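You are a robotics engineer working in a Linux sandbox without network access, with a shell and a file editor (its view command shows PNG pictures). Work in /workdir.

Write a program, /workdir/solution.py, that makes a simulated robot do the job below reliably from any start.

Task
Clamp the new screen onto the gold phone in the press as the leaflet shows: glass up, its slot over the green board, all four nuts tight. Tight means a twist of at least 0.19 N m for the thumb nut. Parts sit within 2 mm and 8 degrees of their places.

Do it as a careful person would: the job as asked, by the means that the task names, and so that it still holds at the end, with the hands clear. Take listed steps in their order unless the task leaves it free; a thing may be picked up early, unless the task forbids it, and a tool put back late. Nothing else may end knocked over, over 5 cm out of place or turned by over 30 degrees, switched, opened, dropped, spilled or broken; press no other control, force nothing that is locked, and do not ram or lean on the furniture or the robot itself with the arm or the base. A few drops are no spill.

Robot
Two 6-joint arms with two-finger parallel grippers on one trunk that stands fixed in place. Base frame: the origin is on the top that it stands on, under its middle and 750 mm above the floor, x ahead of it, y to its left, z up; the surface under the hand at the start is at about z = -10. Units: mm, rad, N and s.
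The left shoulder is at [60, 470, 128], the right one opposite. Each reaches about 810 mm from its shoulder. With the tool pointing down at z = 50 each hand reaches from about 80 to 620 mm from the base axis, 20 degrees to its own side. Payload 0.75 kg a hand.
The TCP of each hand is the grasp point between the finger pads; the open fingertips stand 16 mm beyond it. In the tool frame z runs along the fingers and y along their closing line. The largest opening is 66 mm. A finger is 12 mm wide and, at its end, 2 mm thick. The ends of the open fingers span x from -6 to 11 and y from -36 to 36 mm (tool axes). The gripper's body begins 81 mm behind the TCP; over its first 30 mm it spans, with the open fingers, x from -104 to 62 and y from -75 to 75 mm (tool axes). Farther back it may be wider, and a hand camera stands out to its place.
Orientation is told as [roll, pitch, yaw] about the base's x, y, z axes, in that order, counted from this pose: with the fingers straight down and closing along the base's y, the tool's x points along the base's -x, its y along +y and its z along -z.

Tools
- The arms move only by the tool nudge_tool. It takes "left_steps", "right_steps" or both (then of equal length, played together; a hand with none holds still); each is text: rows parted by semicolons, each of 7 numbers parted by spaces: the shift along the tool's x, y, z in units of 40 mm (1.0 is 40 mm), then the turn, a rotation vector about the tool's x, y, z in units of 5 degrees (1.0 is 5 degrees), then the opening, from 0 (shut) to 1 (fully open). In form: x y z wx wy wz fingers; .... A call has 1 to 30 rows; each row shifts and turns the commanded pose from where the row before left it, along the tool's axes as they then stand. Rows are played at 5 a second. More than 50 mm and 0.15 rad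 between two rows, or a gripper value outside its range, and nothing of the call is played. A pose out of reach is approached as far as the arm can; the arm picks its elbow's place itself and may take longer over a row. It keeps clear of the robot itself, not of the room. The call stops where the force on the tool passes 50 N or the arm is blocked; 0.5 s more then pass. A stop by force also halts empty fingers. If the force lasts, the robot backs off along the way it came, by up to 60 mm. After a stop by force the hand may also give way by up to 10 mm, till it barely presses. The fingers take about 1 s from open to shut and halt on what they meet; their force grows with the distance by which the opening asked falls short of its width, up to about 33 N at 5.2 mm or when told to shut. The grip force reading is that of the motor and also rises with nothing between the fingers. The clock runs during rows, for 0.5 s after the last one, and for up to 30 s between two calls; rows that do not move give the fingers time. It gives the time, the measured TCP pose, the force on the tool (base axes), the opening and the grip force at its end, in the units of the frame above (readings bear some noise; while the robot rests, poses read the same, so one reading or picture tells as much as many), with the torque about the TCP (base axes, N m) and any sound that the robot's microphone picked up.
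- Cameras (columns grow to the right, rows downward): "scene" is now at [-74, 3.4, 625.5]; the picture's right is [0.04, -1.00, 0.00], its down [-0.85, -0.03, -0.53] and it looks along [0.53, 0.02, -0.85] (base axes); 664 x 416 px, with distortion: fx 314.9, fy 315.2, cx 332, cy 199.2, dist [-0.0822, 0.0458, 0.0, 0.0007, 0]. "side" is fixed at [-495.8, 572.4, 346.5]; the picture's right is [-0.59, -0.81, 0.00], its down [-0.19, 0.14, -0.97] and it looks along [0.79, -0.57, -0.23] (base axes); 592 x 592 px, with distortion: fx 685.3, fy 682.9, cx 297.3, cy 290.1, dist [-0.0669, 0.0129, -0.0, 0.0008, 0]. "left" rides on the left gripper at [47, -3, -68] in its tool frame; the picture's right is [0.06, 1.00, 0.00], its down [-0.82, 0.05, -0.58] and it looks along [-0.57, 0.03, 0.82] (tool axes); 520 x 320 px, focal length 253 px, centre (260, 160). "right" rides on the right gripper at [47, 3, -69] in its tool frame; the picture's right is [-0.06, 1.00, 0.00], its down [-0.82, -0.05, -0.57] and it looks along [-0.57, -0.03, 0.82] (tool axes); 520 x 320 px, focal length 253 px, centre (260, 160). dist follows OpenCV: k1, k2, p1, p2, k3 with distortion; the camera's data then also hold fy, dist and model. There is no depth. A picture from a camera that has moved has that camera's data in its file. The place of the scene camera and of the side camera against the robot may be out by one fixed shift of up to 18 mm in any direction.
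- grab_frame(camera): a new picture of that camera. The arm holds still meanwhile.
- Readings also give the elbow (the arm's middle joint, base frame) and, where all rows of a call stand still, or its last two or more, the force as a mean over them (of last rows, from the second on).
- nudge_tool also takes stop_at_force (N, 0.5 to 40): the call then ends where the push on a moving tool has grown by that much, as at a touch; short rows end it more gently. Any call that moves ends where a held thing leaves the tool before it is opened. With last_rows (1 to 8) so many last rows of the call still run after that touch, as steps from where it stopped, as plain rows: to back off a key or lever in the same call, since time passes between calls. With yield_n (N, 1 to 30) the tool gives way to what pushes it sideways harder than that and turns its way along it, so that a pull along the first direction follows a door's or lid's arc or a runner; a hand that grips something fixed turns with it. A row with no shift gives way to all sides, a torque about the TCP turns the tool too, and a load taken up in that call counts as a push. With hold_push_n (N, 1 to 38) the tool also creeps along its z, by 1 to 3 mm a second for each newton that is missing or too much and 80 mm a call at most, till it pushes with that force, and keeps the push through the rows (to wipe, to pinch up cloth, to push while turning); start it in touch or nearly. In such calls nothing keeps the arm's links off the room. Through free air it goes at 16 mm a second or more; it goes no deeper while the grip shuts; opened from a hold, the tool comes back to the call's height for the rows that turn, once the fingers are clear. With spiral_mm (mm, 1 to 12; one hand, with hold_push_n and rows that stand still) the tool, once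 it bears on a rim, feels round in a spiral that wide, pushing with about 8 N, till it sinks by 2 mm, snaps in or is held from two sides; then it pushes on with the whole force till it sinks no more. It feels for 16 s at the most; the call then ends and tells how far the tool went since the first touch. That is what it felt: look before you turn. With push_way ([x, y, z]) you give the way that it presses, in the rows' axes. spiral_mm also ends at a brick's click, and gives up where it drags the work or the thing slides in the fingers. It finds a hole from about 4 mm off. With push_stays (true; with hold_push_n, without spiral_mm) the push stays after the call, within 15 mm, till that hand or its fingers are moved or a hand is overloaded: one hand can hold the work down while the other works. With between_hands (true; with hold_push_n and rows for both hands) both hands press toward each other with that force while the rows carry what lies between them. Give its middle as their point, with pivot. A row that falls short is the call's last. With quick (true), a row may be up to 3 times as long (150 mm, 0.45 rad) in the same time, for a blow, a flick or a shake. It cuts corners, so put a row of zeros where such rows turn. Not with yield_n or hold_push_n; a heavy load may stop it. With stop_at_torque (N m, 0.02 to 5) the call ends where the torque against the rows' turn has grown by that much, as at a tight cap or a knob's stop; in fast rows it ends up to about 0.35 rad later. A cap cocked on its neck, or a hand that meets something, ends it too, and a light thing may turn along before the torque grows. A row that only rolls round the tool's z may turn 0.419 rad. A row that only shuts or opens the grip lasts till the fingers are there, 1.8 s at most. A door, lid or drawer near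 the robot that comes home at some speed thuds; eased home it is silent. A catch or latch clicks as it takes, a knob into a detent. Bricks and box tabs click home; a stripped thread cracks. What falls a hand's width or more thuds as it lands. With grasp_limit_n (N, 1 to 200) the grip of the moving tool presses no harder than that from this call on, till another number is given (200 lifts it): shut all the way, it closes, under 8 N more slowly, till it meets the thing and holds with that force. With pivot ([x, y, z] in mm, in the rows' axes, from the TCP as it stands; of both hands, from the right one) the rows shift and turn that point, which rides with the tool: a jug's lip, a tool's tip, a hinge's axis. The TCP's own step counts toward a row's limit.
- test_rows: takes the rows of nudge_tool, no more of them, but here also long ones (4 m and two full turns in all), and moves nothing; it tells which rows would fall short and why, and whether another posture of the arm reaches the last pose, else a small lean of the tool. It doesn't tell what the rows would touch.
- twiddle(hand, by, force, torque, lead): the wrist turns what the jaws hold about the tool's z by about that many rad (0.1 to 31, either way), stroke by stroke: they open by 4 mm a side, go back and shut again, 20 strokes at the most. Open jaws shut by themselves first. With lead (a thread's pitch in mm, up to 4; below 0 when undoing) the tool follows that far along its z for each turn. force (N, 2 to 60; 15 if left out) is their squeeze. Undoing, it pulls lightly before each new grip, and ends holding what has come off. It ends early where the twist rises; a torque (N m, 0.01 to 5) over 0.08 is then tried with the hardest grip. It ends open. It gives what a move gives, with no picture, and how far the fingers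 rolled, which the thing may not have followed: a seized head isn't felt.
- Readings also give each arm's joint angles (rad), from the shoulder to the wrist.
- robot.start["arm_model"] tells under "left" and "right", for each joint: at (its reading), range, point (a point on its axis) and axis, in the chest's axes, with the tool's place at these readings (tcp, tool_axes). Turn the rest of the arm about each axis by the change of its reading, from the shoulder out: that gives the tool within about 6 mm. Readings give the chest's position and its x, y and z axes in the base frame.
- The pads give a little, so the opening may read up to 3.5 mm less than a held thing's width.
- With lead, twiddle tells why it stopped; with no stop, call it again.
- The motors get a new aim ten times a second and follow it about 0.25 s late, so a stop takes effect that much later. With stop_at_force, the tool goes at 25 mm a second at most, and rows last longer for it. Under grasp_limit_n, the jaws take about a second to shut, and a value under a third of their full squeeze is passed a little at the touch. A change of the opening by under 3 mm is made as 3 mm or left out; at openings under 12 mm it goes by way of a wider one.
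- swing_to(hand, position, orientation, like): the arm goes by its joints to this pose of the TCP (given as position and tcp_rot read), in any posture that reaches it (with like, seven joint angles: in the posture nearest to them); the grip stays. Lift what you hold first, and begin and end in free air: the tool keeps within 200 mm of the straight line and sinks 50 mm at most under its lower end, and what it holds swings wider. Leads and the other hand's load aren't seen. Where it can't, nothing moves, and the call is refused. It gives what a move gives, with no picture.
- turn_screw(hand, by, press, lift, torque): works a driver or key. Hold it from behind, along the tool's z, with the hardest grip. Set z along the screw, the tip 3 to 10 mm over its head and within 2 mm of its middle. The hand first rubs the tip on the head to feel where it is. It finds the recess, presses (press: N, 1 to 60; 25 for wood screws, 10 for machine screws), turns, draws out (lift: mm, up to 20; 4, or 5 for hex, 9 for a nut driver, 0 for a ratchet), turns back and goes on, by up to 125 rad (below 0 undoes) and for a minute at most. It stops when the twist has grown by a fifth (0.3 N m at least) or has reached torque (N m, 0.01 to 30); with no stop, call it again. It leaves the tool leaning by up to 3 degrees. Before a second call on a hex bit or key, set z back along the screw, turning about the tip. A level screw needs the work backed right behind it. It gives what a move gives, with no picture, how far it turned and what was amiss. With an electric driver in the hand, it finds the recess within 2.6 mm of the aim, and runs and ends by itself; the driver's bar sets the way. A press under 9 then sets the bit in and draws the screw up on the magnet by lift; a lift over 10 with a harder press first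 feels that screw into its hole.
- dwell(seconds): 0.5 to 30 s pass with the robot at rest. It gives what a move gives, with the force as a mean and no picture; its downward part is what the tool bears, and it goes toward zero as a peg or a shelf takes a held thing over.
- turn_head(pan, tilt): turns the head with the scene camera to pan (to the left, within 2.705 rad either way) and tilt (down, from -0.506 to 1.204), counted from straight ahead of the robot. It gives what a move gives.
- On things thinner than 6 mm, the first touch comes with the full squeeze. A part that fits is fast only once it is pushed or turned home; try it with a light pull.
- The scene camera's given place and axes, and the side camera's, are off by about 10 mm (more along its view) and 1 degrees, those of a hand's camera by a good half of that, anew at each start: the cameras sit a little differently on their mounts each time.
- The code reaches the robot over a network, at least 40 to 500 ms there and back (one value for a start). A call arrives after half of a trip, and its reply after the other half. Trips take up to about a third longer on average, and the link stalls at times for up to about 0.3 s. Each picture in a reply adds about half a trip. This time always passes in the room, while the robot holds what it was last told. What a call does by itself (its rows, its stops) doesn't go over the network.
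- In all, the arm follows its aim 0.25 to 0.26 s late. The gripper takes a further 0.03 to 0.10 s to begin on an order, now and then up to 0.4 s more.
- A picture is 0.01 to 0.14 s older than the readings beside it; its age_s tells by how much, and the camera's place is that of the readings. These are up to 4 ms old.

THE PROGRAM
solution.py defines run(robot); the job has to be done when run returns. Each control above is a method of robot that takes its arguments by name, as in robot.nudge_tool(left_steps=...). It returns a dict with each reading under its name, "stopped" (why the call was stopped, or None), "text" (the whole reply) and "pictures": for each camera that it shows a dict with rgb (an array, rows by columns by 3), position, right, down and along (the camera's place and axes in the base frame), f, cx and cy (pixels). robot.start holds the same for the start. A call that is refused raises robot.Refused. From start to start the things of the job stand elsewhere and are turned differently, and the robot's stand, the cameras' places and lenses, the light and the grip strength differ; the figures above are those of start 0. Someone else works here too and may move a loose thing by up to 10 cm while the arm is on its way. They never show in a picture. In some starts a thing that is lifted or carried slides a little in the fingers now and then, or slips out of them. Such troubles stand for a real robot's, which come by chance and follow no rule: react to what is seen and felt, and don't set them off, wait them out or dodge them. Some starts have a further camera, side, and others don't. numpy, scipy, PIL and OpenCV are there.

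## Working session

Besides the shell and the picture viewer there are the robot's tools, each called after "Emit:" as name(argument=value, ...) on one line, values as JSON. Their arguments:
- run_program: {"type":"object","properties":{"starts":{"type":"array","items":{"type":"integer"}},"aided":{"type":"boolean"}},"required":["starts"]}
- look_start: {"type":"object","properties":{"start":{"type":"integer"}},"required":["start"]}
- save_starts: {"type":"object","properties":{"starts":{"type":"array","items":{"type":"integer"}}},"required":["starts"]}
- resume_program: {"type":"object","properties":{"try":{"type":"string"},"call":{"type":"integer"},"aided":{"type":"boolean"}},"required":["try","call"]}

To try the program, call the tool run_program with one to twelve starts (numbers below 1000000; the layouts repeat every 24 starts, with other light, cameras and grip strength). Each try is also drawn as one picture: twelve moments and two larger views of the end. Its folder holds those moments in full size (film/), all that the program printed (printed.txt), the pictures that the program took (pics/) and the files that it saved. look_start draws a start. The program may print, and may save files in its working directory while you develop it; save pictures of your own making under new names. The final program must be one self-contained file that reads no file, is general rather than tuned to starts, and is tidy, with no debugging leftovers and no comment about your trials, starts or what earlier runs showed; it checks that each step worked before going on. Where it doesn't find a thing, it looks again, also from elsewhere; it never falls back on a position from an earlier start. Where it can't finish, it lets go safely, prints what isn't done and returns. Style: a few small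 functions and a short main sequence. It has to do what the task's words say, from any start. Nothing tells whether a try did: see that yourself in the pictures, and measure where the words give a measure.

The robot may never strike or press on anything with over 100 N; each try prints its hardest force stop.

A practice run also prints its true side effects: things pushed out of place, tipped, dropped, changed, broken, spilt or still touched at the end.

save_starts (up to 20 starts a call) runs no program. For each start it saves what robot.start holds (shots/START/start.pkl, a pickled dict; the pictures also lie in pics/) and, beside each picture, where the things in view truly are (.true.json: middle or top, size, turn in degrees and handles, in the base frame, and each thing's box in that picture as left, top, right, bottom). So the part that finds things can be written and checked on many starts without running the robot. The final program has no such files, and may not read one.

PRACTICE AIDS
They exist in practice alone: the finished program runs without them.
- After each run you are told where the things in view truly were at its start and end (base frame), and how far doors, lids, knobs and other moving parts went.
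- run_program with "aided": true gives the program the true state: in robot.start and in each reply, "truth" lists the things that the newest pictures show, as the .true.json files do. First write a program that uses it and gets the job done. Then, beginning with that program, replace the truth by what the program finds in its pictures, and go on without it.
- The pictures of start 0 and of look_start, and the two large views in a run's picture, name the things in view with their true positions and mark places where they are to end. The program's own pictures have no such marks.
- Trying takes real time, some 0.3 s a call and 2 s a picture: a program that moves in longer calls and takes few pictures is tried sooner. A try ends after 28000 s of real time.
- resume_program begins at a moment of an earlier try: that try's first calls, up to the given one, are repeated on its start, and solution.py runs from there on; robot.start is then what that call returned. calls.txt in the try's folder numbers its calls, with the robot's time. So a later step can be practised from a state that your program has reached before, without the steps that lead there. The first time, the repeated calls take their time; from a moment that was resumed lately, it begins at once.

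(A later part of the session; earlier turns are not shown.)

View /workdir/v/a.png

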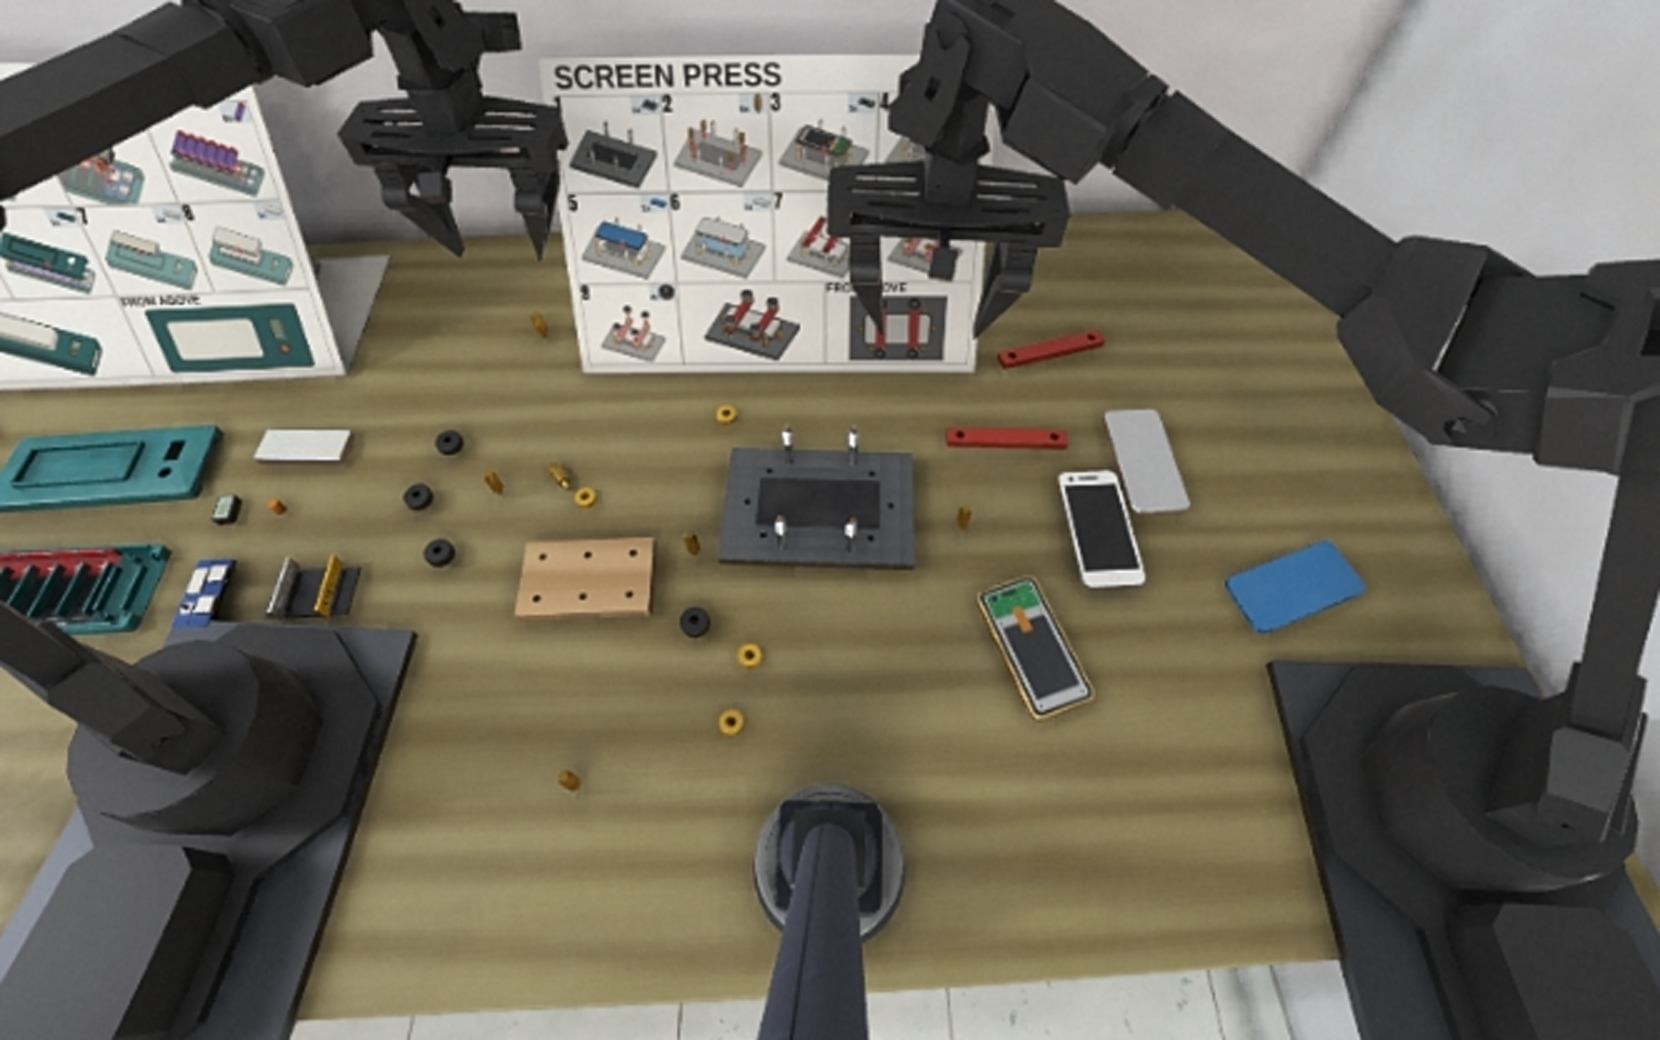

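View /workdir/v/g0.png

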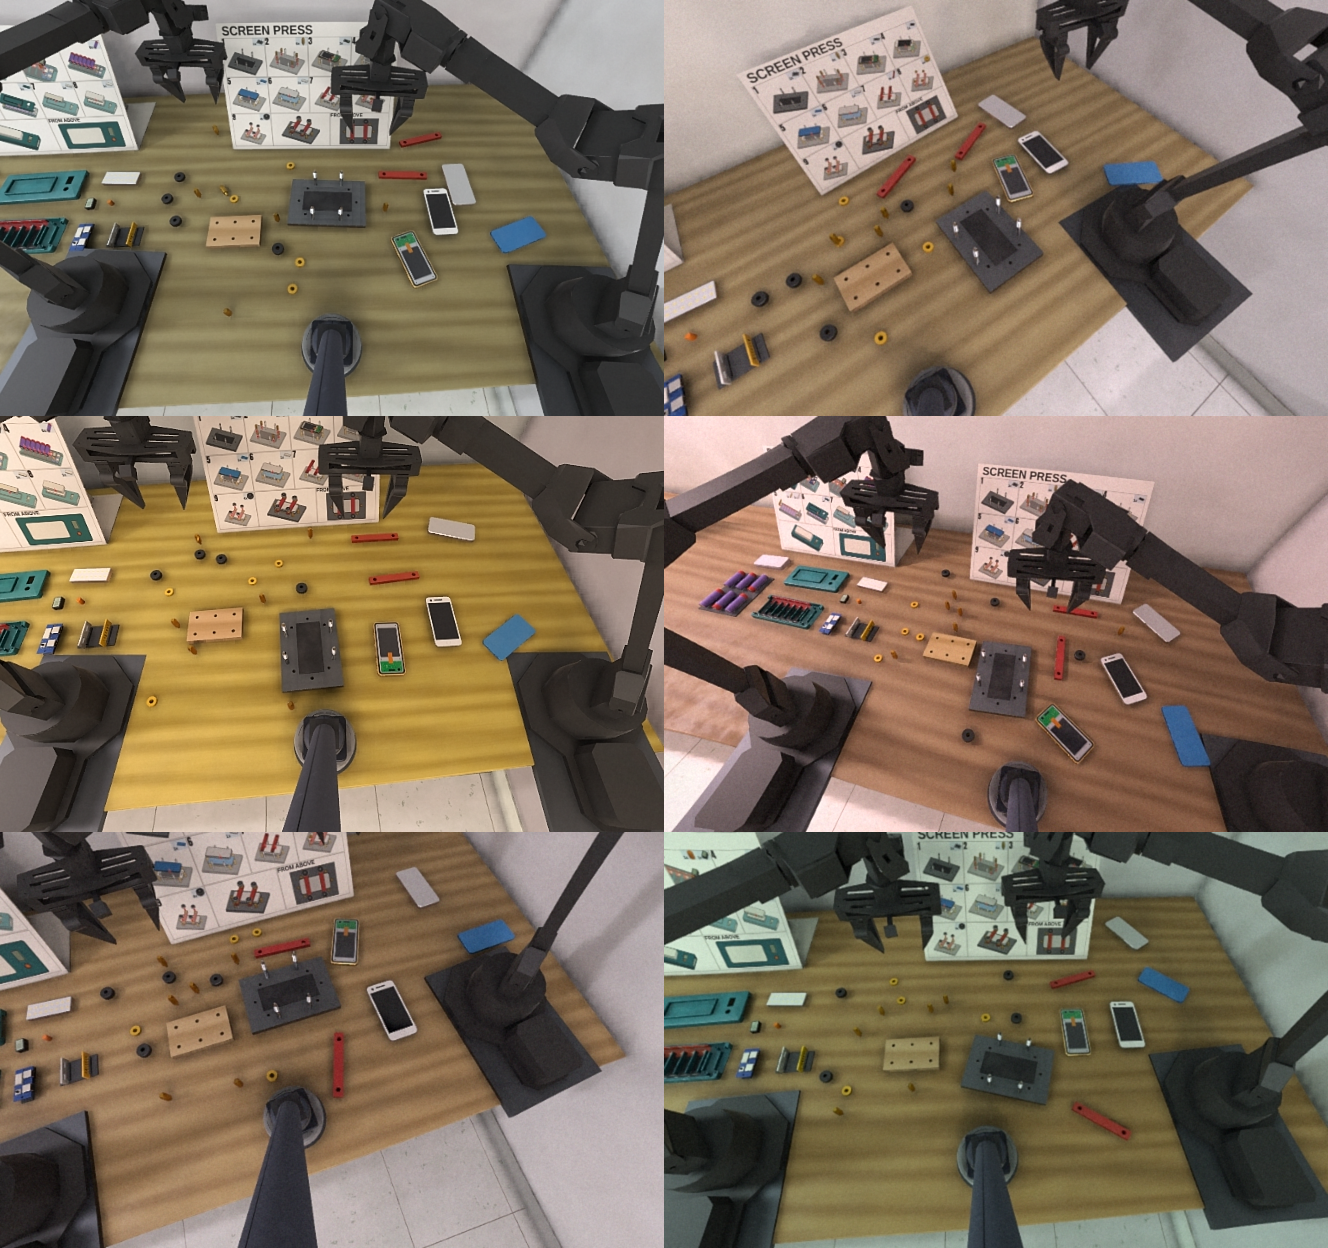

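View /workdir/v/g1.png

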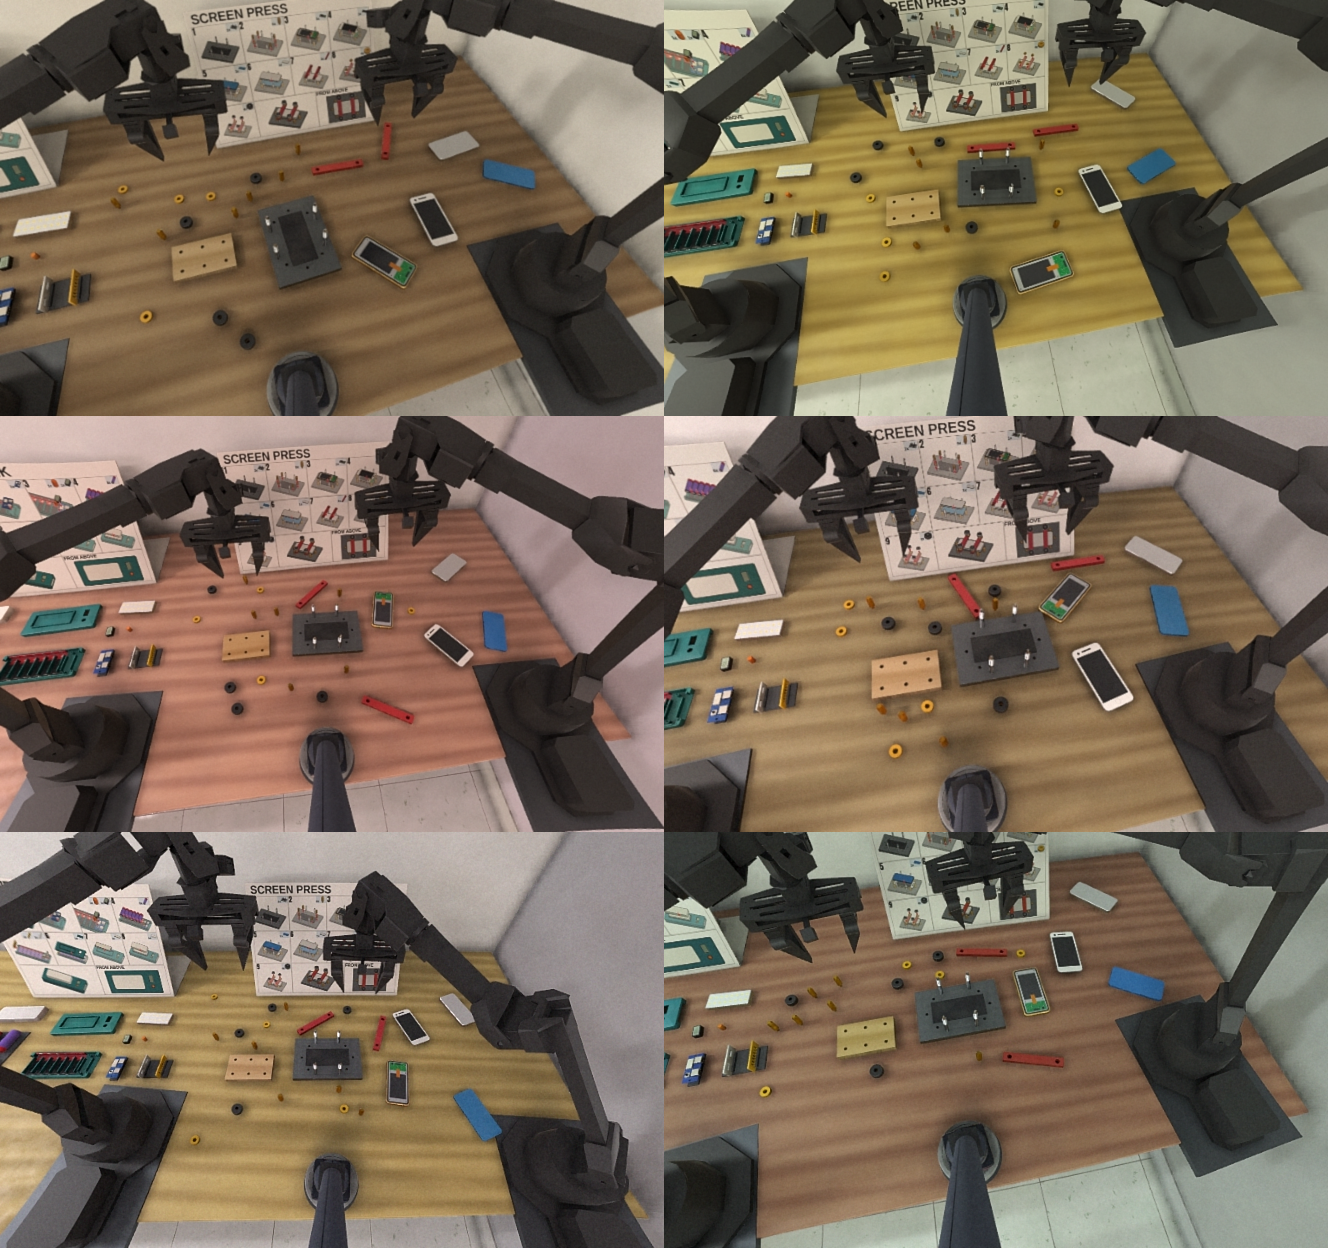

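View /workdir/v/g2.png

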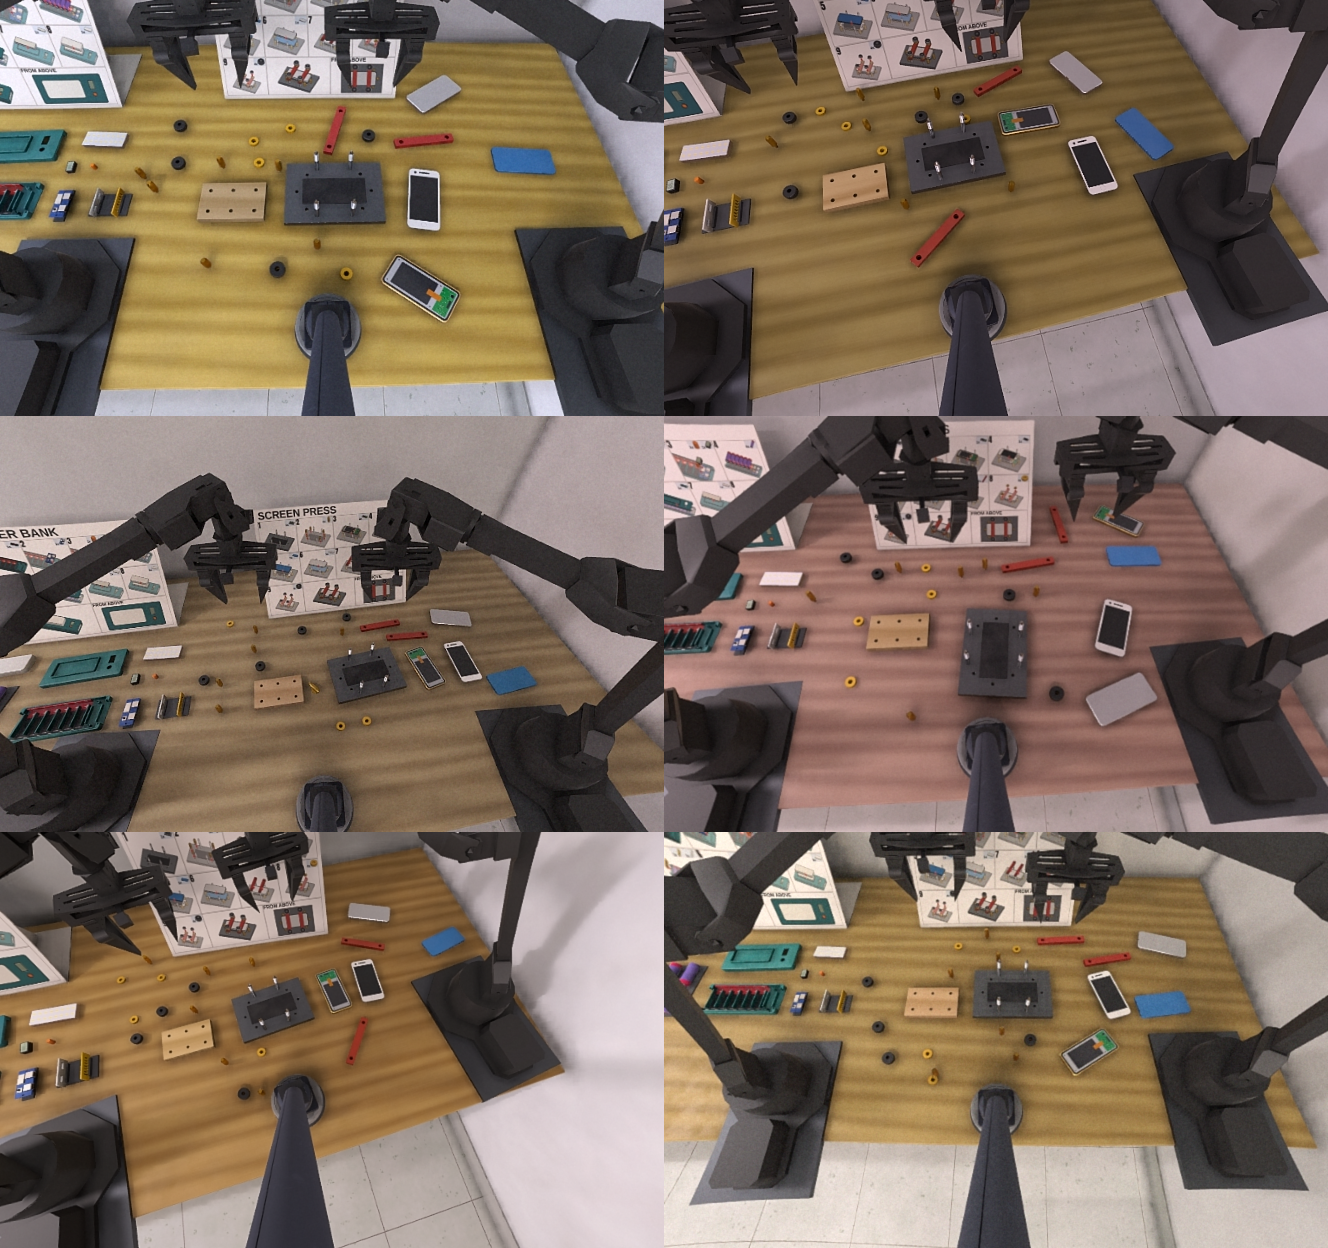

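View /workdir/v/g3.png

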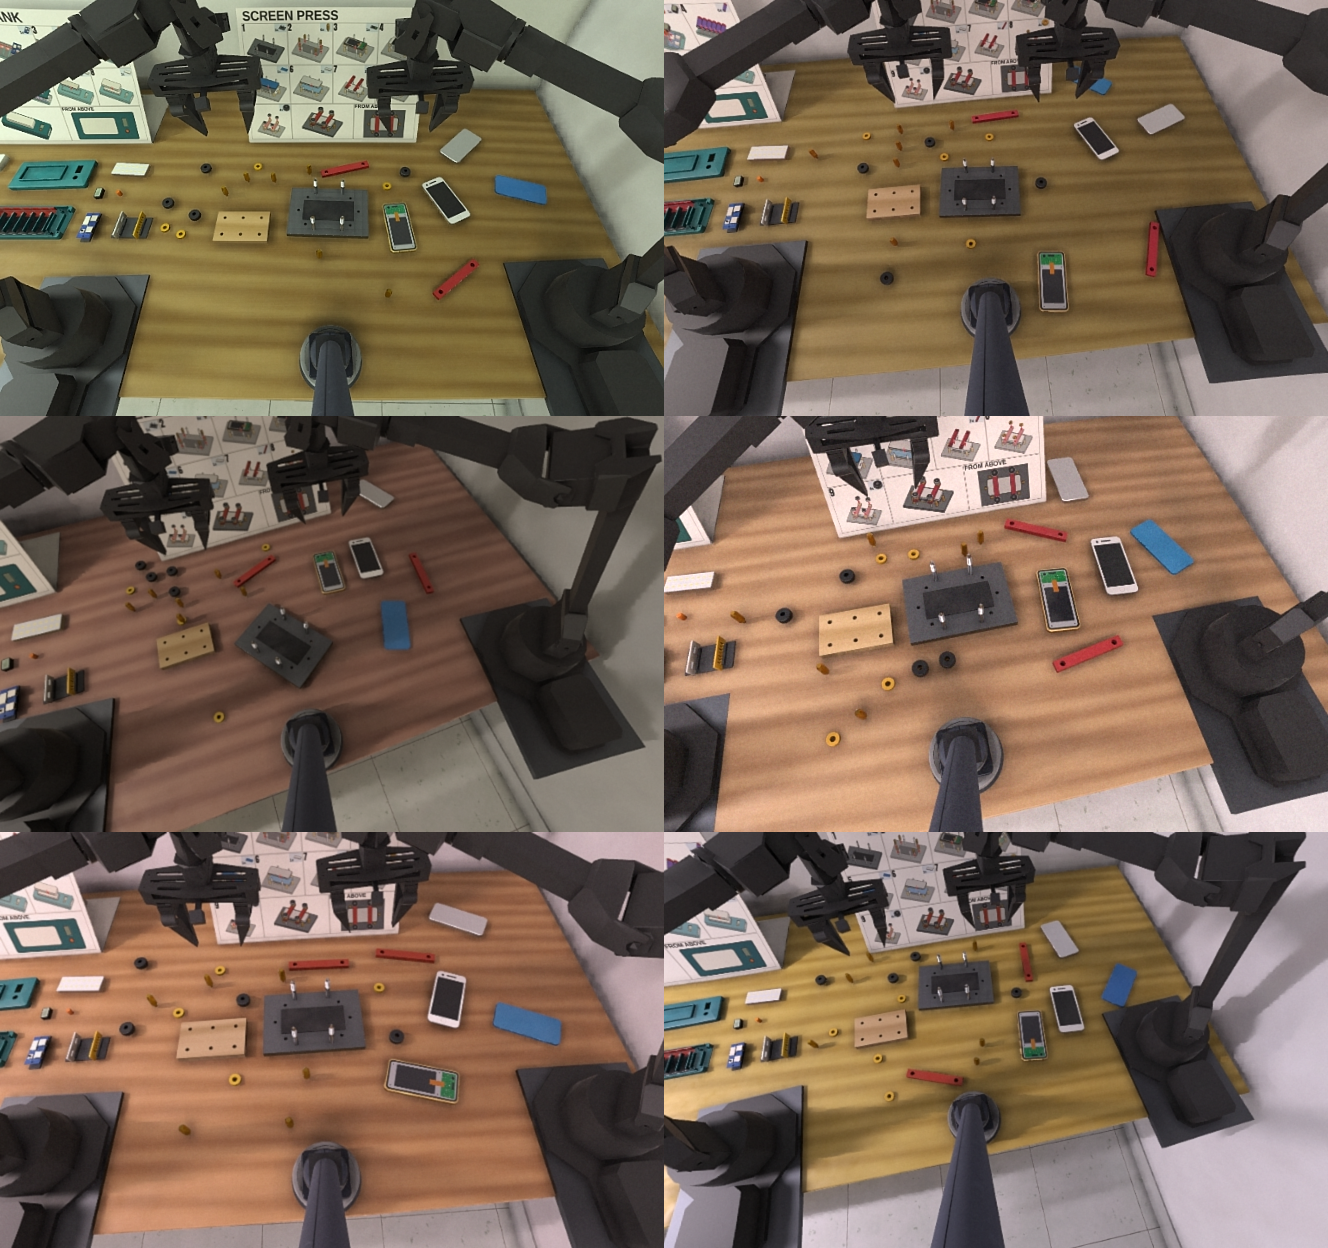

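```bash
cd /workdir; cat > tr.py <<'E'
import json,glob,pickle
def truth(s):
    out=[]
    for f in sorted(glob.glob(f'shots/{s}/pics/*.true.json')):
        for t in json.load(open(f))['things']:
            if not any(t['name']==o['name'] and t.get('centre')==o.get('centre') for o in out): out.append(t)
    return out
E
python3 -c "
from tr import *
from collections import defaultdict
D=defaultdict(list)
for s in range(24):
    for t in truth(s): D[t['name']].append((s,t))
for n,l in D.items():
    print(n,len(l))
    if n in('press base','gold phone','new screen') :
        for s,t in l: print('  ',s,t['centre'],t['size'],t['yaw'],t['tilt'],t['foot_top_z'])
    else:
        import numpy as np
        c=np.array([t['centre'] for s,t in l]); z=np.array([t['size'] for s,t in l])
        print('  ',c.min(0),c.max(0),z.min(0),z.max(0),[ (s,t['tilt']) for s,t in l if t['tilt']])
print(set(k for n in D for s,t in D[n] for k in t))
"
```

```text
press base 24
   0 [305.0, 21.0, 25.0] [173.0, 119.0, 69.0] -90.0 0 [-10.0, 59.0]
   1 [211.0, -217.0, 37.0] [189.0, 130.0, 75.0] 5.0 0 [0.0, 75.0]
   2 [179.0, 31.0, 33.0] [167.0, 115.0, 67.0] -174.0 0 [-1.0, 66.0]
   3 [229.0, 64.0, 30.0] [175.0, 120.0, 70.0] 1.0 0 [-5.0, 64.0]
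   4 [245.0, -78.0, 29.0] [188.0, 130.0, 75.0] -95.0 0 [-9.0, 66.0]
   5 [168.0, -61.0, 29.0] [170.0, 117.0, 68.0] -109.0 0 [-5.0, 63.0]
   6 [258.0, -45.0, 32.0] [170.0, 117.0, 68.0] 5.0 0 [-2.0, 66.0]
   7 [275.0, -86.0, 37.0] [187.0, 129.0, 74.0] -98.0 0 [0.0, 74.0]
   8 [288.0, -22.0, 31.0] [170.0, 117.0, 68.0] -91.0 0 [-3.0, 64.0]
   9 [263.0, -115.0, 33.0] [194.0, 134.0, 77.0] -92.0 0 [-6.0, 72.0]
   10 [287.0, 31.0, 31.0] [172.0, 118.0, 68.0] -85.0 0 [-4.0, 65.0]
   11 [286.0, -55.0, 34.0] [175.0, 121.0, 70.0] -96.0 0 [-1.0, 69.0]
   12 [254.0, -18.0, 31.0] [192.0, 132.0, 76.0] -90.0 0 [-7.0, 69.0]
   13 [297.0, -30.0, 33.0] [183.0, 126.0, 73.0] -92.0 0 [-4.0, 69.0]
   14 [280.0, -117.0, 33.0] [172.0, 118.0, 69.0] -79.0 0 [-1.0, 67.0]
   15 [191.0, -33.0, 38.0] [192.0, 132.0, 77.0] 171.0 0 [-1.0, 76.0]
   16 [227.0, -18.0, 29.0] [171.0, 118.0, 68.0] -92.0 0 [-5.0, 63.0]
   17 [283.0, -45.0, 30.0] [190.0, 131.0, 76.0] -92.0 0 [-8.0, 68.0]
   18 [301.0, -6.0, 29.0] [173.0, 119.0, 69.0] -94.0 0 [-5.0, 64.0]
   19 [247.0, 2.0, 24.0] [167.0, 115.0, 67.0] -94.0 0 [-9.0, 58.0]
   20 [201.0, 17.0, 26.0] [167.0, 115.0, 67.0] -137.0 0 [-7.0, 59.0]
   21 [258.0, -29.0, 36.0] [184.0, 127.0, 73.0] -89.0 0 [0.0, 73.0]
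   22 [294.0, 11.0, 30.0] [192.0, 133.0, 77.0] -89.0 0 [-9.0, 68.0]
   23 [341.0, -26.0, 30.0] [187.0, 129.0, 75.0] 81.0 0 [-7.0, 68.0]
brass peg 144
   [  47. -243.   -4.] [516. 375.  25.] [11. 11. 33.] [13. 13. 39.] [(0, 90), (14, 90)]
gold phone 24
   0 [178.0, -165.0, -6.0] [119.0, 57.0, 8.0] 21.0 0 [-10.0, -2.0]
   1 [317.0, -345.0, 4.0] [130.0, 62.0, 8.0] -14.0 0 [0.0, 8.0]
   2 [179.0, -127.0, 3.0] [115.0, 55.0, 7.0] -179.0 0 [-1.0, 7.0]
   3 [128.0, -81.0, -1.0] [120.0, 57.0, 8.0] 50.0 0 [-5.0, 3.0]
   4 [325.0, -245.0, -5.0] [130.0, 62.0, 8.0] -27.0 0 [-9.0, -1.0]
   5 [240.0, -216.0, -1.0] [117.0, 56.0, 8.0] -5.0 0 [-5.0, 3.0]
   6 [175.0, -193.0, 2.0] [117.0, 56.0, 8.0] -139.0 0 [-2.0, 6.0]
   7 [40.0, -139.0, 4.0] [129.0, 61.0, 8.0] -83.0 0 [0.0, 8.0]
   8 [350.0, -178.0, 1.0] [117.0, 56.0, 8.0] -13.0 0 [-3.0, 4.0]
   9 [357.0, -282.0, -1.0] [134.0, 64.0, 9.0] 128.0 0 [-6.0, 3.0]
   10 [235.0, -147.0, 0.0] [118.0, 56.0, 8.0] -4.0 0 [-4.0, 4.0]
   11 [288.0, -218.0, 3.0] [121.0, 57.0, 8.0] 174.0 0 [-1.0, 7.0]
   12 [65.0, -163.0, -3.0] [132.0, 63.0, 9.0] -126.0 0 [-7.0, 1.0]
   13 [347.0, -202.0, 1.0] [126.0, 60.0, 8.0] 87.0 0 [-4.0, 5.0]
   14 [290.0, -273.0, 3.0] [118.0, 56.0, 8.0] 17.0 0 [-1.0, 6.0]
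   15 [540.0, -408.0, 4.0] [132.0, 63.0, 9.0] 51.0 0 [-1.0, 8.0]
   16 [219.0, -173.0, -1.0] [118.0, 56.0, 8.0] -1.0 0 [-5.0, 2.0]
   17 [129.0, -214.0, -3.0] [131.0, 62.0, 8.0] -60.0 0 [-8.0, 1.0]
   18 [261.0, -157.0, -1.0] [119.0, 57.0, 8.0] 3.0 0 [-5.0, 3.0]
   19 [45.0, -121.0, -5.0] [115.0, 55.0, 7.0] -6.0 0 [-9.0, -1.0]
   20 [357.0, -115.0, -4.0] [115.0, 55.0, 7.0] 0.0 0 [-7.0, 0.0]
   21 [232.0, -204.0, 4.0] [127.0, 60.0, 8.0] -5.0 0 [0.0, 8.0]
   22 [158.0, -182.0, -4.0] [133.0, 63.0, 9.0] -106.0 0 [-9.0, 0.0]
   23 [157.0, -175.0, -3.0] [129.0, 61.0, 8.0] 169.0 0 [-7.0, 1.0]
new screen 24
   0 [290.0, -234.0, 3.0] [119.0, 56.0, 2.0] 5.0 0 [2.0, 4.0]
   1 [339.0, -448.0, 12.0] [130.0, 62.0, 3.0] 0.0 0 [10.0, 13.0]
   2 [236.0, -243.0, 11.0] [115.0, 54.0, 2.0] 3.0 0 [10.0, 12.0]
   3 [268.0, -210.0, 7.0] [120.0, 57.0, 2.0] 25.0 0 [6.0, 9.0]
   4 [126.0, -258.0, 3.0] [129.0, 61.0, 3.0] -3.0 0 [1.0, 4.0]
   5 [242.0, -334.0, 7.0] [117.0, 55.0, 2.0] -5.0 0 [6.0, 8.0]
   6 [235.0, -317.0, 11.0] [117.0, 55.0, 2.0] 3.0 0 [10.0, 12.0]
   7 [206.0, -330.0, 12.0] [128.0, 61.0, 2.0] 6.0 0 [11.0, 13.0]
   8 [224.0, -317.0, 9.0] [117.0, 55.0, 2.0] 36.0 0 [8.0, 11.0]
   9 [158.0, -283.0, 6.0] [133.0, 63.0, 3.0] 9.0 0 [5.0, 7.0]
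   10 [405.0, -193.0, 9.0] [118.0, 56.0, 2.0] 26.0 0 [8.0, 10.0]
   11 [363.0, -332.0, 11.0] [120.0, 57.0, 2.0] -13.0 0 [10.0, 12.0]
   12 [236.0, -192.0, 5.0] [132.0, 62.0, 3.0] -9.0 0 [4.0, 6.0]
   13 [206.0, -288.0, 8.0] [126.0, 60.0, 2.0] 0.0 0 [7.0, 9.0]
   14 [298.0, -374.0, 12.0] [118.0, 56.0, 2.0] 7.0 0 [10.0, 13.0]
   15 [218.0, -295.0, 12.0] [132.0, 63.0, 3.0] -26.0 0 [10.0, 13.0]
   16 [210.0, -259.0, 7.0] [117.0, 56.0, 2.0] -10.0 0 [6.0, 8.0]
   17 [275.0, -284.0, 4.0] [131.0, 62.0, 3.0] 15.0 0 [3.0, 5.0]
   18 [322.0, -271.0, 7.0] [119.0, 56.0, 2.0] 23.0 0 [6.0, 8.0]
   19 [360.0, -276.0, 3.0] [115.0, 54.0, 2.0] 22.0 0 [2.0, 4.0]
   20 [371.0, -209.0, 5.0] [115.0, 54.0, 2.0] 0.0 0 [4.0, 6.0]
   21 [278.0, -325.0, 12.0] [126.0, 60.0, 2.0] -3.0 0 [11.0, 14.0]
   22 [330.0, -265.0, 4.0] [132.0, 63.0, 3.0] -21.0 0 [3.0, 5.0]
   23 [201.0, -278.0, 5.0] [129.0, 61.0, 2.0] -8.0 0 [4.0, 6.0]
blue rubber pad 24
   [ 161. -592.   -7.] [ 554. -222.    3.] [114.  54.   6.] [132.  62.   6.] []
pressure plate 24
   [  65. -539.   -5.] [ 582. -262.    5.] [114.  54.   9.] [132.  62.  11.] []
red clamp bar 48
   [  43. -346.   -5.] [541.  73.   5.] [ 17. 113.   9.] [ 19. 131.  11.] []
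yellow washer 72
   [  59. -253.   -7.] [463. 373.   3.] [19. 19.  6.] [22. 22.  6.] []
{'size', 'box', 'yaw', 'name', 'centre', 'foot_top_z', 'tilt'}
```

```bash
cd /workdir; cat > geo.py <<'E'
import numpy as np, cv2, pickle
def ray(p,u,v):
    K=np.array([[p['f'],0,p['cx']],[0,p.get('fy',p['f']),p['cy']],[0,0,1.]])
    d=np.array(p.get('dist',np.zeros(5)),float)
    x,y=cv2.undistortPoints(np.array([[[u,v]]],float),K,d)[0,0]
    return np.array(p['right'])*x+np.array(p['down'])*y+np.array(p['along'])
def hit(p,u,v,z):
    r=ray(p,u,v); o=np.array(p['position']); return o+r*(z-o[2])/r[2]
E
python3 -c "
from geo import *
d=pickle.load(open('shots/0/start.pkl','rb'))
p=d['pictures']['scene']
print(hit(p,233,149,-10),hit(p,390,149,-10))
for z in (100,150,200,250): print(hit(p,217,23,z))
print(hit(p,166,252,0),hit(p,508,265,0),hit(p,332,345,0),hit(p,303,345,0), hit(p,234,231,10))
"
cat > solution.py <<'E'
import numpy as np, cv2, time, pickle
from scipy.spatial.transform import Rotation as Rot
R0=np.diag([-1.,1,-1])
def rot(rpy): return Rot.from_euler('xyz',rpy).as_matrix()@R0
def rows_to(p0,Ra,p1,Rb,g):
    rv=Rot.from_matrix(Ra.T@Rb).as_rotvec()
    n=int(max(1,np.ceil(np.linalg.norm(p1-p0)/35),np.ceil(np.linalg.norm(rv)/0.12)))
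    out=[];R=Ra
    for i in range(n):
        d=R.T@(p1-p0)/n/40
        out.append(' '.join('%.5f'%v for v in [*d,*(np.degrees(rv)/n/5),g]))
        R=R@Rot.from_rotvec(rv/n).as_matrix()
    return '; '.join(out)
def run(robot):
    r=robot.start
    print([k for k in dir(robot) if not k.startswith('_')])
    for i in range(2):
        t=time.time()
        r=robot.nudge_tool(right_steps='0 0 0 0 0 0 1')
        print(time.time()-t,r['text'],list(r['pictures']), list(r))
    def go(p,rpy,g=1):
        nonlocal r
        t=time.time()
        r=robot.nudge_tool(right_steps=rows_to(np.array(r['right_position']),rot(r['right_tcp_rot']),np.array(p,float),rot(rpy),g))
        print(time.time()-t,p,rpy,r['clock'],r['right_position'],r['right_tcp_rot'],r['right_wrist_force'],r['stopped'],list(r['pictures']))
    for z,x in ((200,500),(130,470),(70,440)):
        for y in ((-90,0,90,150) if z!=130 else (150,90,0,-90)):
            go([x,y,z],[0,-0.45,0])
            if 'right' not in r['pictures']:
                t=time.time(); q=robot.grab_frame(camera='right'); print(time.time()-t)
    go([300,0,200],[0,0,0])
    q=robot.grab_frame(camera='right'); print(q['text'],list(q))
E
```

```text
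[466.30387164 288.5765283  -10.        ] [ 481.67620515 -128.47643114  -10.        ]
[887.98887074 403.27896998 100.        ]
[796.45805526 365.23149424 150.        ]
[704.92723977 327.18401851 200.        ]
[613.39642429 289.13654277 250.        ]
[165.29205396 371.88533466   0.        ] [ 164.63120295 -359.27663591    0.        ] [-1.55051115  6.30882977  0.        ] [-3.81389294 59.62228196  0.        ] [217.27780546 228.8777312   10.        ]
```

Emit:
run_program(starts=[0], aided=true)

```text
start 0: the program ran to its end; ended at 24 s after 28 calls; force stops 0; side effects: none; picture: runs/003_start0/film.png
truly, at the start (base frame, mm): press base middle [305.0, 21.0, 25.0], turned -90.0 degrees; brass peg middle [257.0, 131.0, 8.0], turned 27.0 degrees; brass peg middle [331.0, 270.0, -4.0], turned -50.0 degrees; brass peg middle [314.0, 326.0, 8.0], turned 31.0 degrees; brass peg middle [50.0, 199.0, 8.0], turned -168.0 degrees; brass peg middle [516.0, 330.0, 8.0], turned -102.0 degrees; brass peg middle [292.0, -109.0, 8.0], turned 102.0 degrees; gold phone middle [178.0, -165.0, -6.0], turned 21.0 degrees; new screen middle [290.0, -234.0, 3.0], turned 5.0 degrees; blue rubber pad middle [241.0, -406.0, -7.0], turned -68.0 degrees; pressure plate middle [370.0, -291.0, -5.0], turned 6.0 degrees; red clamp bar middle [511.0, -216.0, -5.0], turned 19.0 degrees; red clamp bar middle [392.0, -159.0, -5.0], turned 0.0 degrees; yellow washer middle [310.0, 242.0, -7.0], turned -84.0 degrees; yellow washer middle [412.0, 119.0, -7.0], turned -171.0 degrees; yellow washer middle [161.0, 73.0, -7.0], turned -8.0 degrees
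truly, at the end (base frame, mm): press base middle [305.0, 21.0, 25.0], turned -90.0 degrees; brass peg middle [257.0, 131.0, 8.0], turned 27.0 degrees; brass peg middle [331.0, 270.0, -4.0], turned -50.0 degrees; brass peg middle [314.0, 326.0, 8.0], turned 31.0 degrees; brass peg middle [50.0, 199.0, 8.0], turned -168.0 degrees; brass peg middle [516.0, 330.0, 8.0], turned -102.0 degrees; brass peg middle [292.0, -109.0, 8.0], turned 102.0 degrees; gold phone middle [178.0, -165.0, -6.0], turned 21.0 degrees; new screen middle [290.0, -234.0, 3.0], turned 5.0 degrees; blue rubber pad middle [241.0, -406.0, -7.0], turned -68.0 degrees; pressure plate middle [370.0, -291.0, -5.0], turned 6.0 degrees; red clamp bar middle [511.0, -216.0, -5.0], turned 19.0 degrees; red clamp bar middle [392.0, -159.0, -5.0], turned 0.0 degrees; yellow washer middle [310.0, 242.0, -7.0], turned -84.0 degrees; yellow washer middle [412.0, 119.0, -7.0], turned -171.0 degrees; yellow washer middle [161.0, 73.0, -7.0], turned -8.0 degrees
tion: [0.1, 0.0, 127.9]
chest axes: [[1.0, 0.0, 0.0], [0.0, 1.0, 0.0], [0.0, 0.0, 1.0]]
head pan, tilt: [0.04, 1.016] [] ['stopped', 'text', 'clock', 'left_position', 'left_tcp_rot', 'left_wrist_force', 'left_mean force', 'left_wrist_torque', 'left_width', 'left_grasp_force', 'left_joint angles', 'left_elbow', 'right_position', 'right_tcp_rot', 'right_wrist_force', 'right_mean force', 'right_wrist_torque', 'right_width', 'right_grasp_force', 'right_joint angles', 'right_elbow', "right joints allow a turn about the tool's z of", 'chest position', 'chest axes', 'head pan, tilt', 'truth', 'pictures']
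0.7620341777801514 [500, -90, 200] [0, -0.45, 0] 3.7 [496.0, -89.6, 201.6] [0.003, -0.435, -0.007] [-10.4, -10.2, -4.1] None []
0.36577296257019043
0.5802726745605469 [500, 0, 200] [0, -0.45, 0] 5.3 [501.2, -48.7, 200.1] [0.009, -0.445, -0.003] [-5.9, -7.6, -2.4] None []
0.45418787002563477
0.4551076889038086 [500, 90, 200] [0, -0.45, 0] 6.6 [501.5, -48.6, 200.1] [0.009, -0.445, -0.005] [-5.2, -6.9, -1.9] None []
0.2822299003601074
0.45151305198669434 [500, 150, 200] [0, -0.45, 0] 8.0 [501.6, -48.7, 199.7] [0.007, -0.445, -0.005] [-4.5, -7.4, 0.6] None []
0.2890205383300781
0.45146822929382324 [470, 150, 130] [0, -0.45, 0] 9.3 [501.6, -48.4, 200.0] [0.009, -0.447, -0.004] [-1.4, -3.6, 0.8] None []
0.28026723861694336
0.46024513244628906 [470, 90, 130] [0, -0.45, 0] 10.7 [499.2, -44.6, 198.9] [0.009, -0.45, 0.002] [-1.9, -4.0, 1.6] None []
0.4241173267364502
0.6449680328369141 [470, 0, 130] [0, -0.45, 0] 12.5 [469.9, 2.3, 132.2] [0.007, -0.454, 0.001] [1.8, 1.9, 2.8] None []
0.2906615734100342
0.6404528617858887 [470, -90, 130] [0, -0.45, 0] 14.3 [466.6, -88.3, 117.6] [-0.014, -0.436, 0.0] [9.4, 11.6, 0.4] None []
0.3173379898071289
0.5551238059997559 [440, -90, 70] [0, -0.45, 0] 15.9 [443.4, -92.5, 70.5] [-0.007, -0.452, 0.002] [9.4, 10.8, -1.2] None []
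0.46993160247802734
0.6668515205383301 [440, 0, 70] [0, -0.45, 0] 17.8 [439.0, -1.8, 78.3] [0.004, -0.463, -0.005] [-9.0, -14.7, -1.5] None []
0.2991154193878174
0.6312153339385986 [440, 90, 70] [0, -0.45, 0] 19.4 [440.4, 45.3, 73.6] [0.009, -0.455, -0.005] [-4.9, -12.4, 0.1] None []
0.3270738124847412
0.45513272285461426 [440, 150, 70] [0, -0.45, 0] 20.9 [440.4, 45.4, 73.9] [0.009, -0.456, -0.007] [-3.2, -6.3, 0.4] None []
0.3147091865539551
1.035492181777954 [300, 0, 200] [0, 0, 0] 23.5 [301.5, -0.3, 188.6] [-0.019, -0.004, 0.007] [10.1, 19.6, 6.1] None []
taken ['stopped', 'text', 'taken', 'truth', 'pictures']
```

```bash
cd /workdir; ls -R runs/003_start0; head -c 3500 runs/003_start0/printed.txt; cat runs/003_start0/calls.txt | cut -c1-200 | head -8; python3 -c "
import cv2,glob,numpy as np
f=sorted(glob.glob('runs/003_start0/pics/*right.png'))
print(f)
ims=[cv2.imread(x) for x in f][-13:-1]
cv2.imwrite('v/a.png',np.vstack([np.hstack([cv2.rotate(i,cv2.ROTATE_180) for i in ims[r*3:r*3+3]]) for r in range(4)]))
"
```

```text
runs/003_start0:
calls.txt
film
film.png
pics
printed.txt
solution.py

runs/003_start0/film:
00_0s.png
01_0s.png
02_5s.png
03_5s.png
04_11s.png
05_11s.png
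06_16s.png
07_16s.png
08_21s.png
09_21s.png
10_24s.png
11_24s.png

runs/003_start0/pics:
000_left.json
000_left.png
000_right.json
000_right.png
000_scene.json
000_scene.png
000_side.json
000_side.png
004_right.json
004_right.png
007_right.json
007_right.png
009_right.json
009_right.png
011_right.json
011_right.png
013_right.json
013_right.png
016_right.json
016_right.png
018_right.json
018_right.png
020_right.json
020_right.png
023_right.json
023_right.png
025_right.json
025_right.png
027_right.json
027_right.png
029_right.json
029_right.png
032_right.json
032_right.png
['Refused', 'start']
0.3987133502960205 clock: 0.9
left_position: [420.3, 282.2, 207.6]
left_tcp_rot: [0.012, 0.021, -0.003]
left_wrist_force: [-3.6, 2.8, -1.9]
left_mean force: [-3.24, 2.27, -2.03]
left_wrist_torque: [-0.06, -0.1, -0.02]
left_width: 66.0
left_grasp_force: 0.2
left_joint angles: [0.48, 0.176, 0.0, 1.414, 0.0, 1.576, 0.476]
left_elbow: [158.0, 418.9, 413.0]
right_position: [346.1, -58.2, 205.3]
right_tcp_rot: [-0.021, 0.012, 0.011]
right_wrist_force: [0.6, 0.1, 0.8]
right_mean force: [-0.23, -0.08, -0.04]
right_wrist_torque: [0.09, 0.05, 0.02]
right_width: 66.0
right_grasp_force: 0.0
right_joint angles: [0.965, 0.569, 0.0, 0.812, -0.002, 1.785, 0.953]
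right_elbow: [181.1, -296.1, 349.1]
right joints allow a turn about the tool's z of: [2.094, -4.014]
chest position: [0.1, 0.0, 127.9]
chest axes: [[1.0, 0.0, 0.0], [0.0, 1.0, 0.0], [0.0, 0.0, 1.0]]
head pan, tilt: [0.04, 1.016] [] ['stopped', 'text', 'clock', 'left_position', 'left_tcp_rot', 'left_wrist_force', 'left_mean force', 'left_wrist_torque', 'left_width', 'left_grasp_force', 'left_joint angles', 'left_elbow', 'right_position', 'right_tcp_rot', 'right_wrist_force', 'right_mean force', 'right_wrist_torque', 'right_width', 'right_grasp_force', 'right_joint angles', 'right_elbow', "right joints allow a turn about the tool's z of", 'chest position', 'chest axes', 'head pan, tilt', 'truth', 'pictures']
0.40659427642822266 clock: 1.9
left_position: [420.3, 282.2, 207.6]
left_tcp_rot: [0.012, 0.021, -0.003]
left_wrist_force: [-4.3, 2.2, -1.6]
left_mean force: [-3.55, 2.52, -2.13]
left_wrist_torque: [-0.07, -0.05, -0.05]
left_width: 66.0
left_grasp_force: 0.0
left_joint angles: [0.48, 0.176, 0.0, 1.414, 0.0, 1.576, 0.476]
left_elbow: [158.0, 418.9, 413.0]
right_position: [346.1, -58.2, 205.3]
right_tcp_rot: [-0.021, 0.012, 0.011]
right_wrist_force: [1.0, -0.6, 0.6]
right_mean force: [0.49, 0.53, 0.33]
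right_wrist_torque: [0.05, 0.06, -0.03]
right_width: 66.0
right_grasp_force: 0.0
right_joint angles: [0.965, 0.569, 0.0, 0.812, -0.002, 1.785, 0.953]
right_elbow: [181.1, -296.1, 349.1]
right joints allow a turn about the tool's z of: [2.094, -4.014]
chest position: [0.1, 0.0, 127.9]
chest axes: [[1.0, 0.0, 0.0], [0.0, 1.0, 0.0], [0.0, 0.0, 1.0]]
head pan, tilt: [0.04, 1.016] [] ['stopped', 'text', 'clock', 'left_position', 'left_tcp_rot', 'left_wrist_force', 'left_mean force', 'left_wrist_torque', 'left_width', 'left_grasp_force', 'left_joint angles', 'left_elbow', 'right_position', 'right_tcp_rot', 'right_wrist_force', 'right_mean force', 'right_wrist_torque', 'right_width', 'right_grasp_force', 'right_joint angles', 'right_elbow', "right joints allow a turn about the tool's z of", 'chest position', 'chest axes', 'head pan, tilt', 'truth', 'pictures']
0.7620341777801514 [500, -90, 200] [0, -0.45, 0] 3.7 [496.0, -89.6, 201.6] [0.003, -0.435, -0.007] [-10.4, -10.2, -4.1] None []
0.36577296257019043
0.5802726745605469 [500, 0, 200] [0, -0.45, 0] 5.3 [501.2, -48.7, 200.1] [0.009, -0.445, -0.003] [-5.9, -7.6, -2.4] None []
0.45418787002563477
0.4551076889038086 [500, 90, 200] [0, -0.45, 0] 6.6 [501.5, -48.6, 200.1] [0.009, -0.445, -0.005] [-5.2, -6.9, -1.9] None []
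0.2822299003601074
0.45151305198669434 [500, 150, 200] [0, -0.45, 0] 8.0 [501.6, -48.7, 199.7] [0.007, -0.445, -0.005] [-4.5, -7.4, 0.6] None []
0.2890205383300781
0.45146822929382324 [470, 150, 130] [0, -0.45, 0] 9.3 [501.6, -48.4, 200.0] [0.009, -0.447, -0.004] [-1.4, -3.6, 0.8] None []
0.28026723861694336
0.46024511 0.9 s nudge_tool
2 1.9 s nudge_tool
3 3.7 s nudge_tool
4 4.0 s grab_frame
5 5.3 s nudge_tool
6 5.5 s grab_frame
7 6.6 s nudge_tool
8 6.9 s grab_frame
['runs/003_start0/pics/000_right.png', 'runs/003_start0/pics/004_right.png', 'runs/003_start0/pics/007_right.png', 'runs/003_start0/pics/009_right.png', 'runs/003_start0/pics/011_right.png', 'runs/003_start0/pics/013_right.png', 'runs/003_start0/pics/016_right.png', 'runs/003_start0/pics/018_right.png', 'runs/003_start0/pics/020_right.png', 'runs/003_start0/pics/023_right.png', 'runs/003_start0/pics/025_right.png', 'runs/003_start0/pics/027_right.png', 'runs/003_start0/pics/029_right.png', 'runs/003_start0/pics/032_right.png']
```

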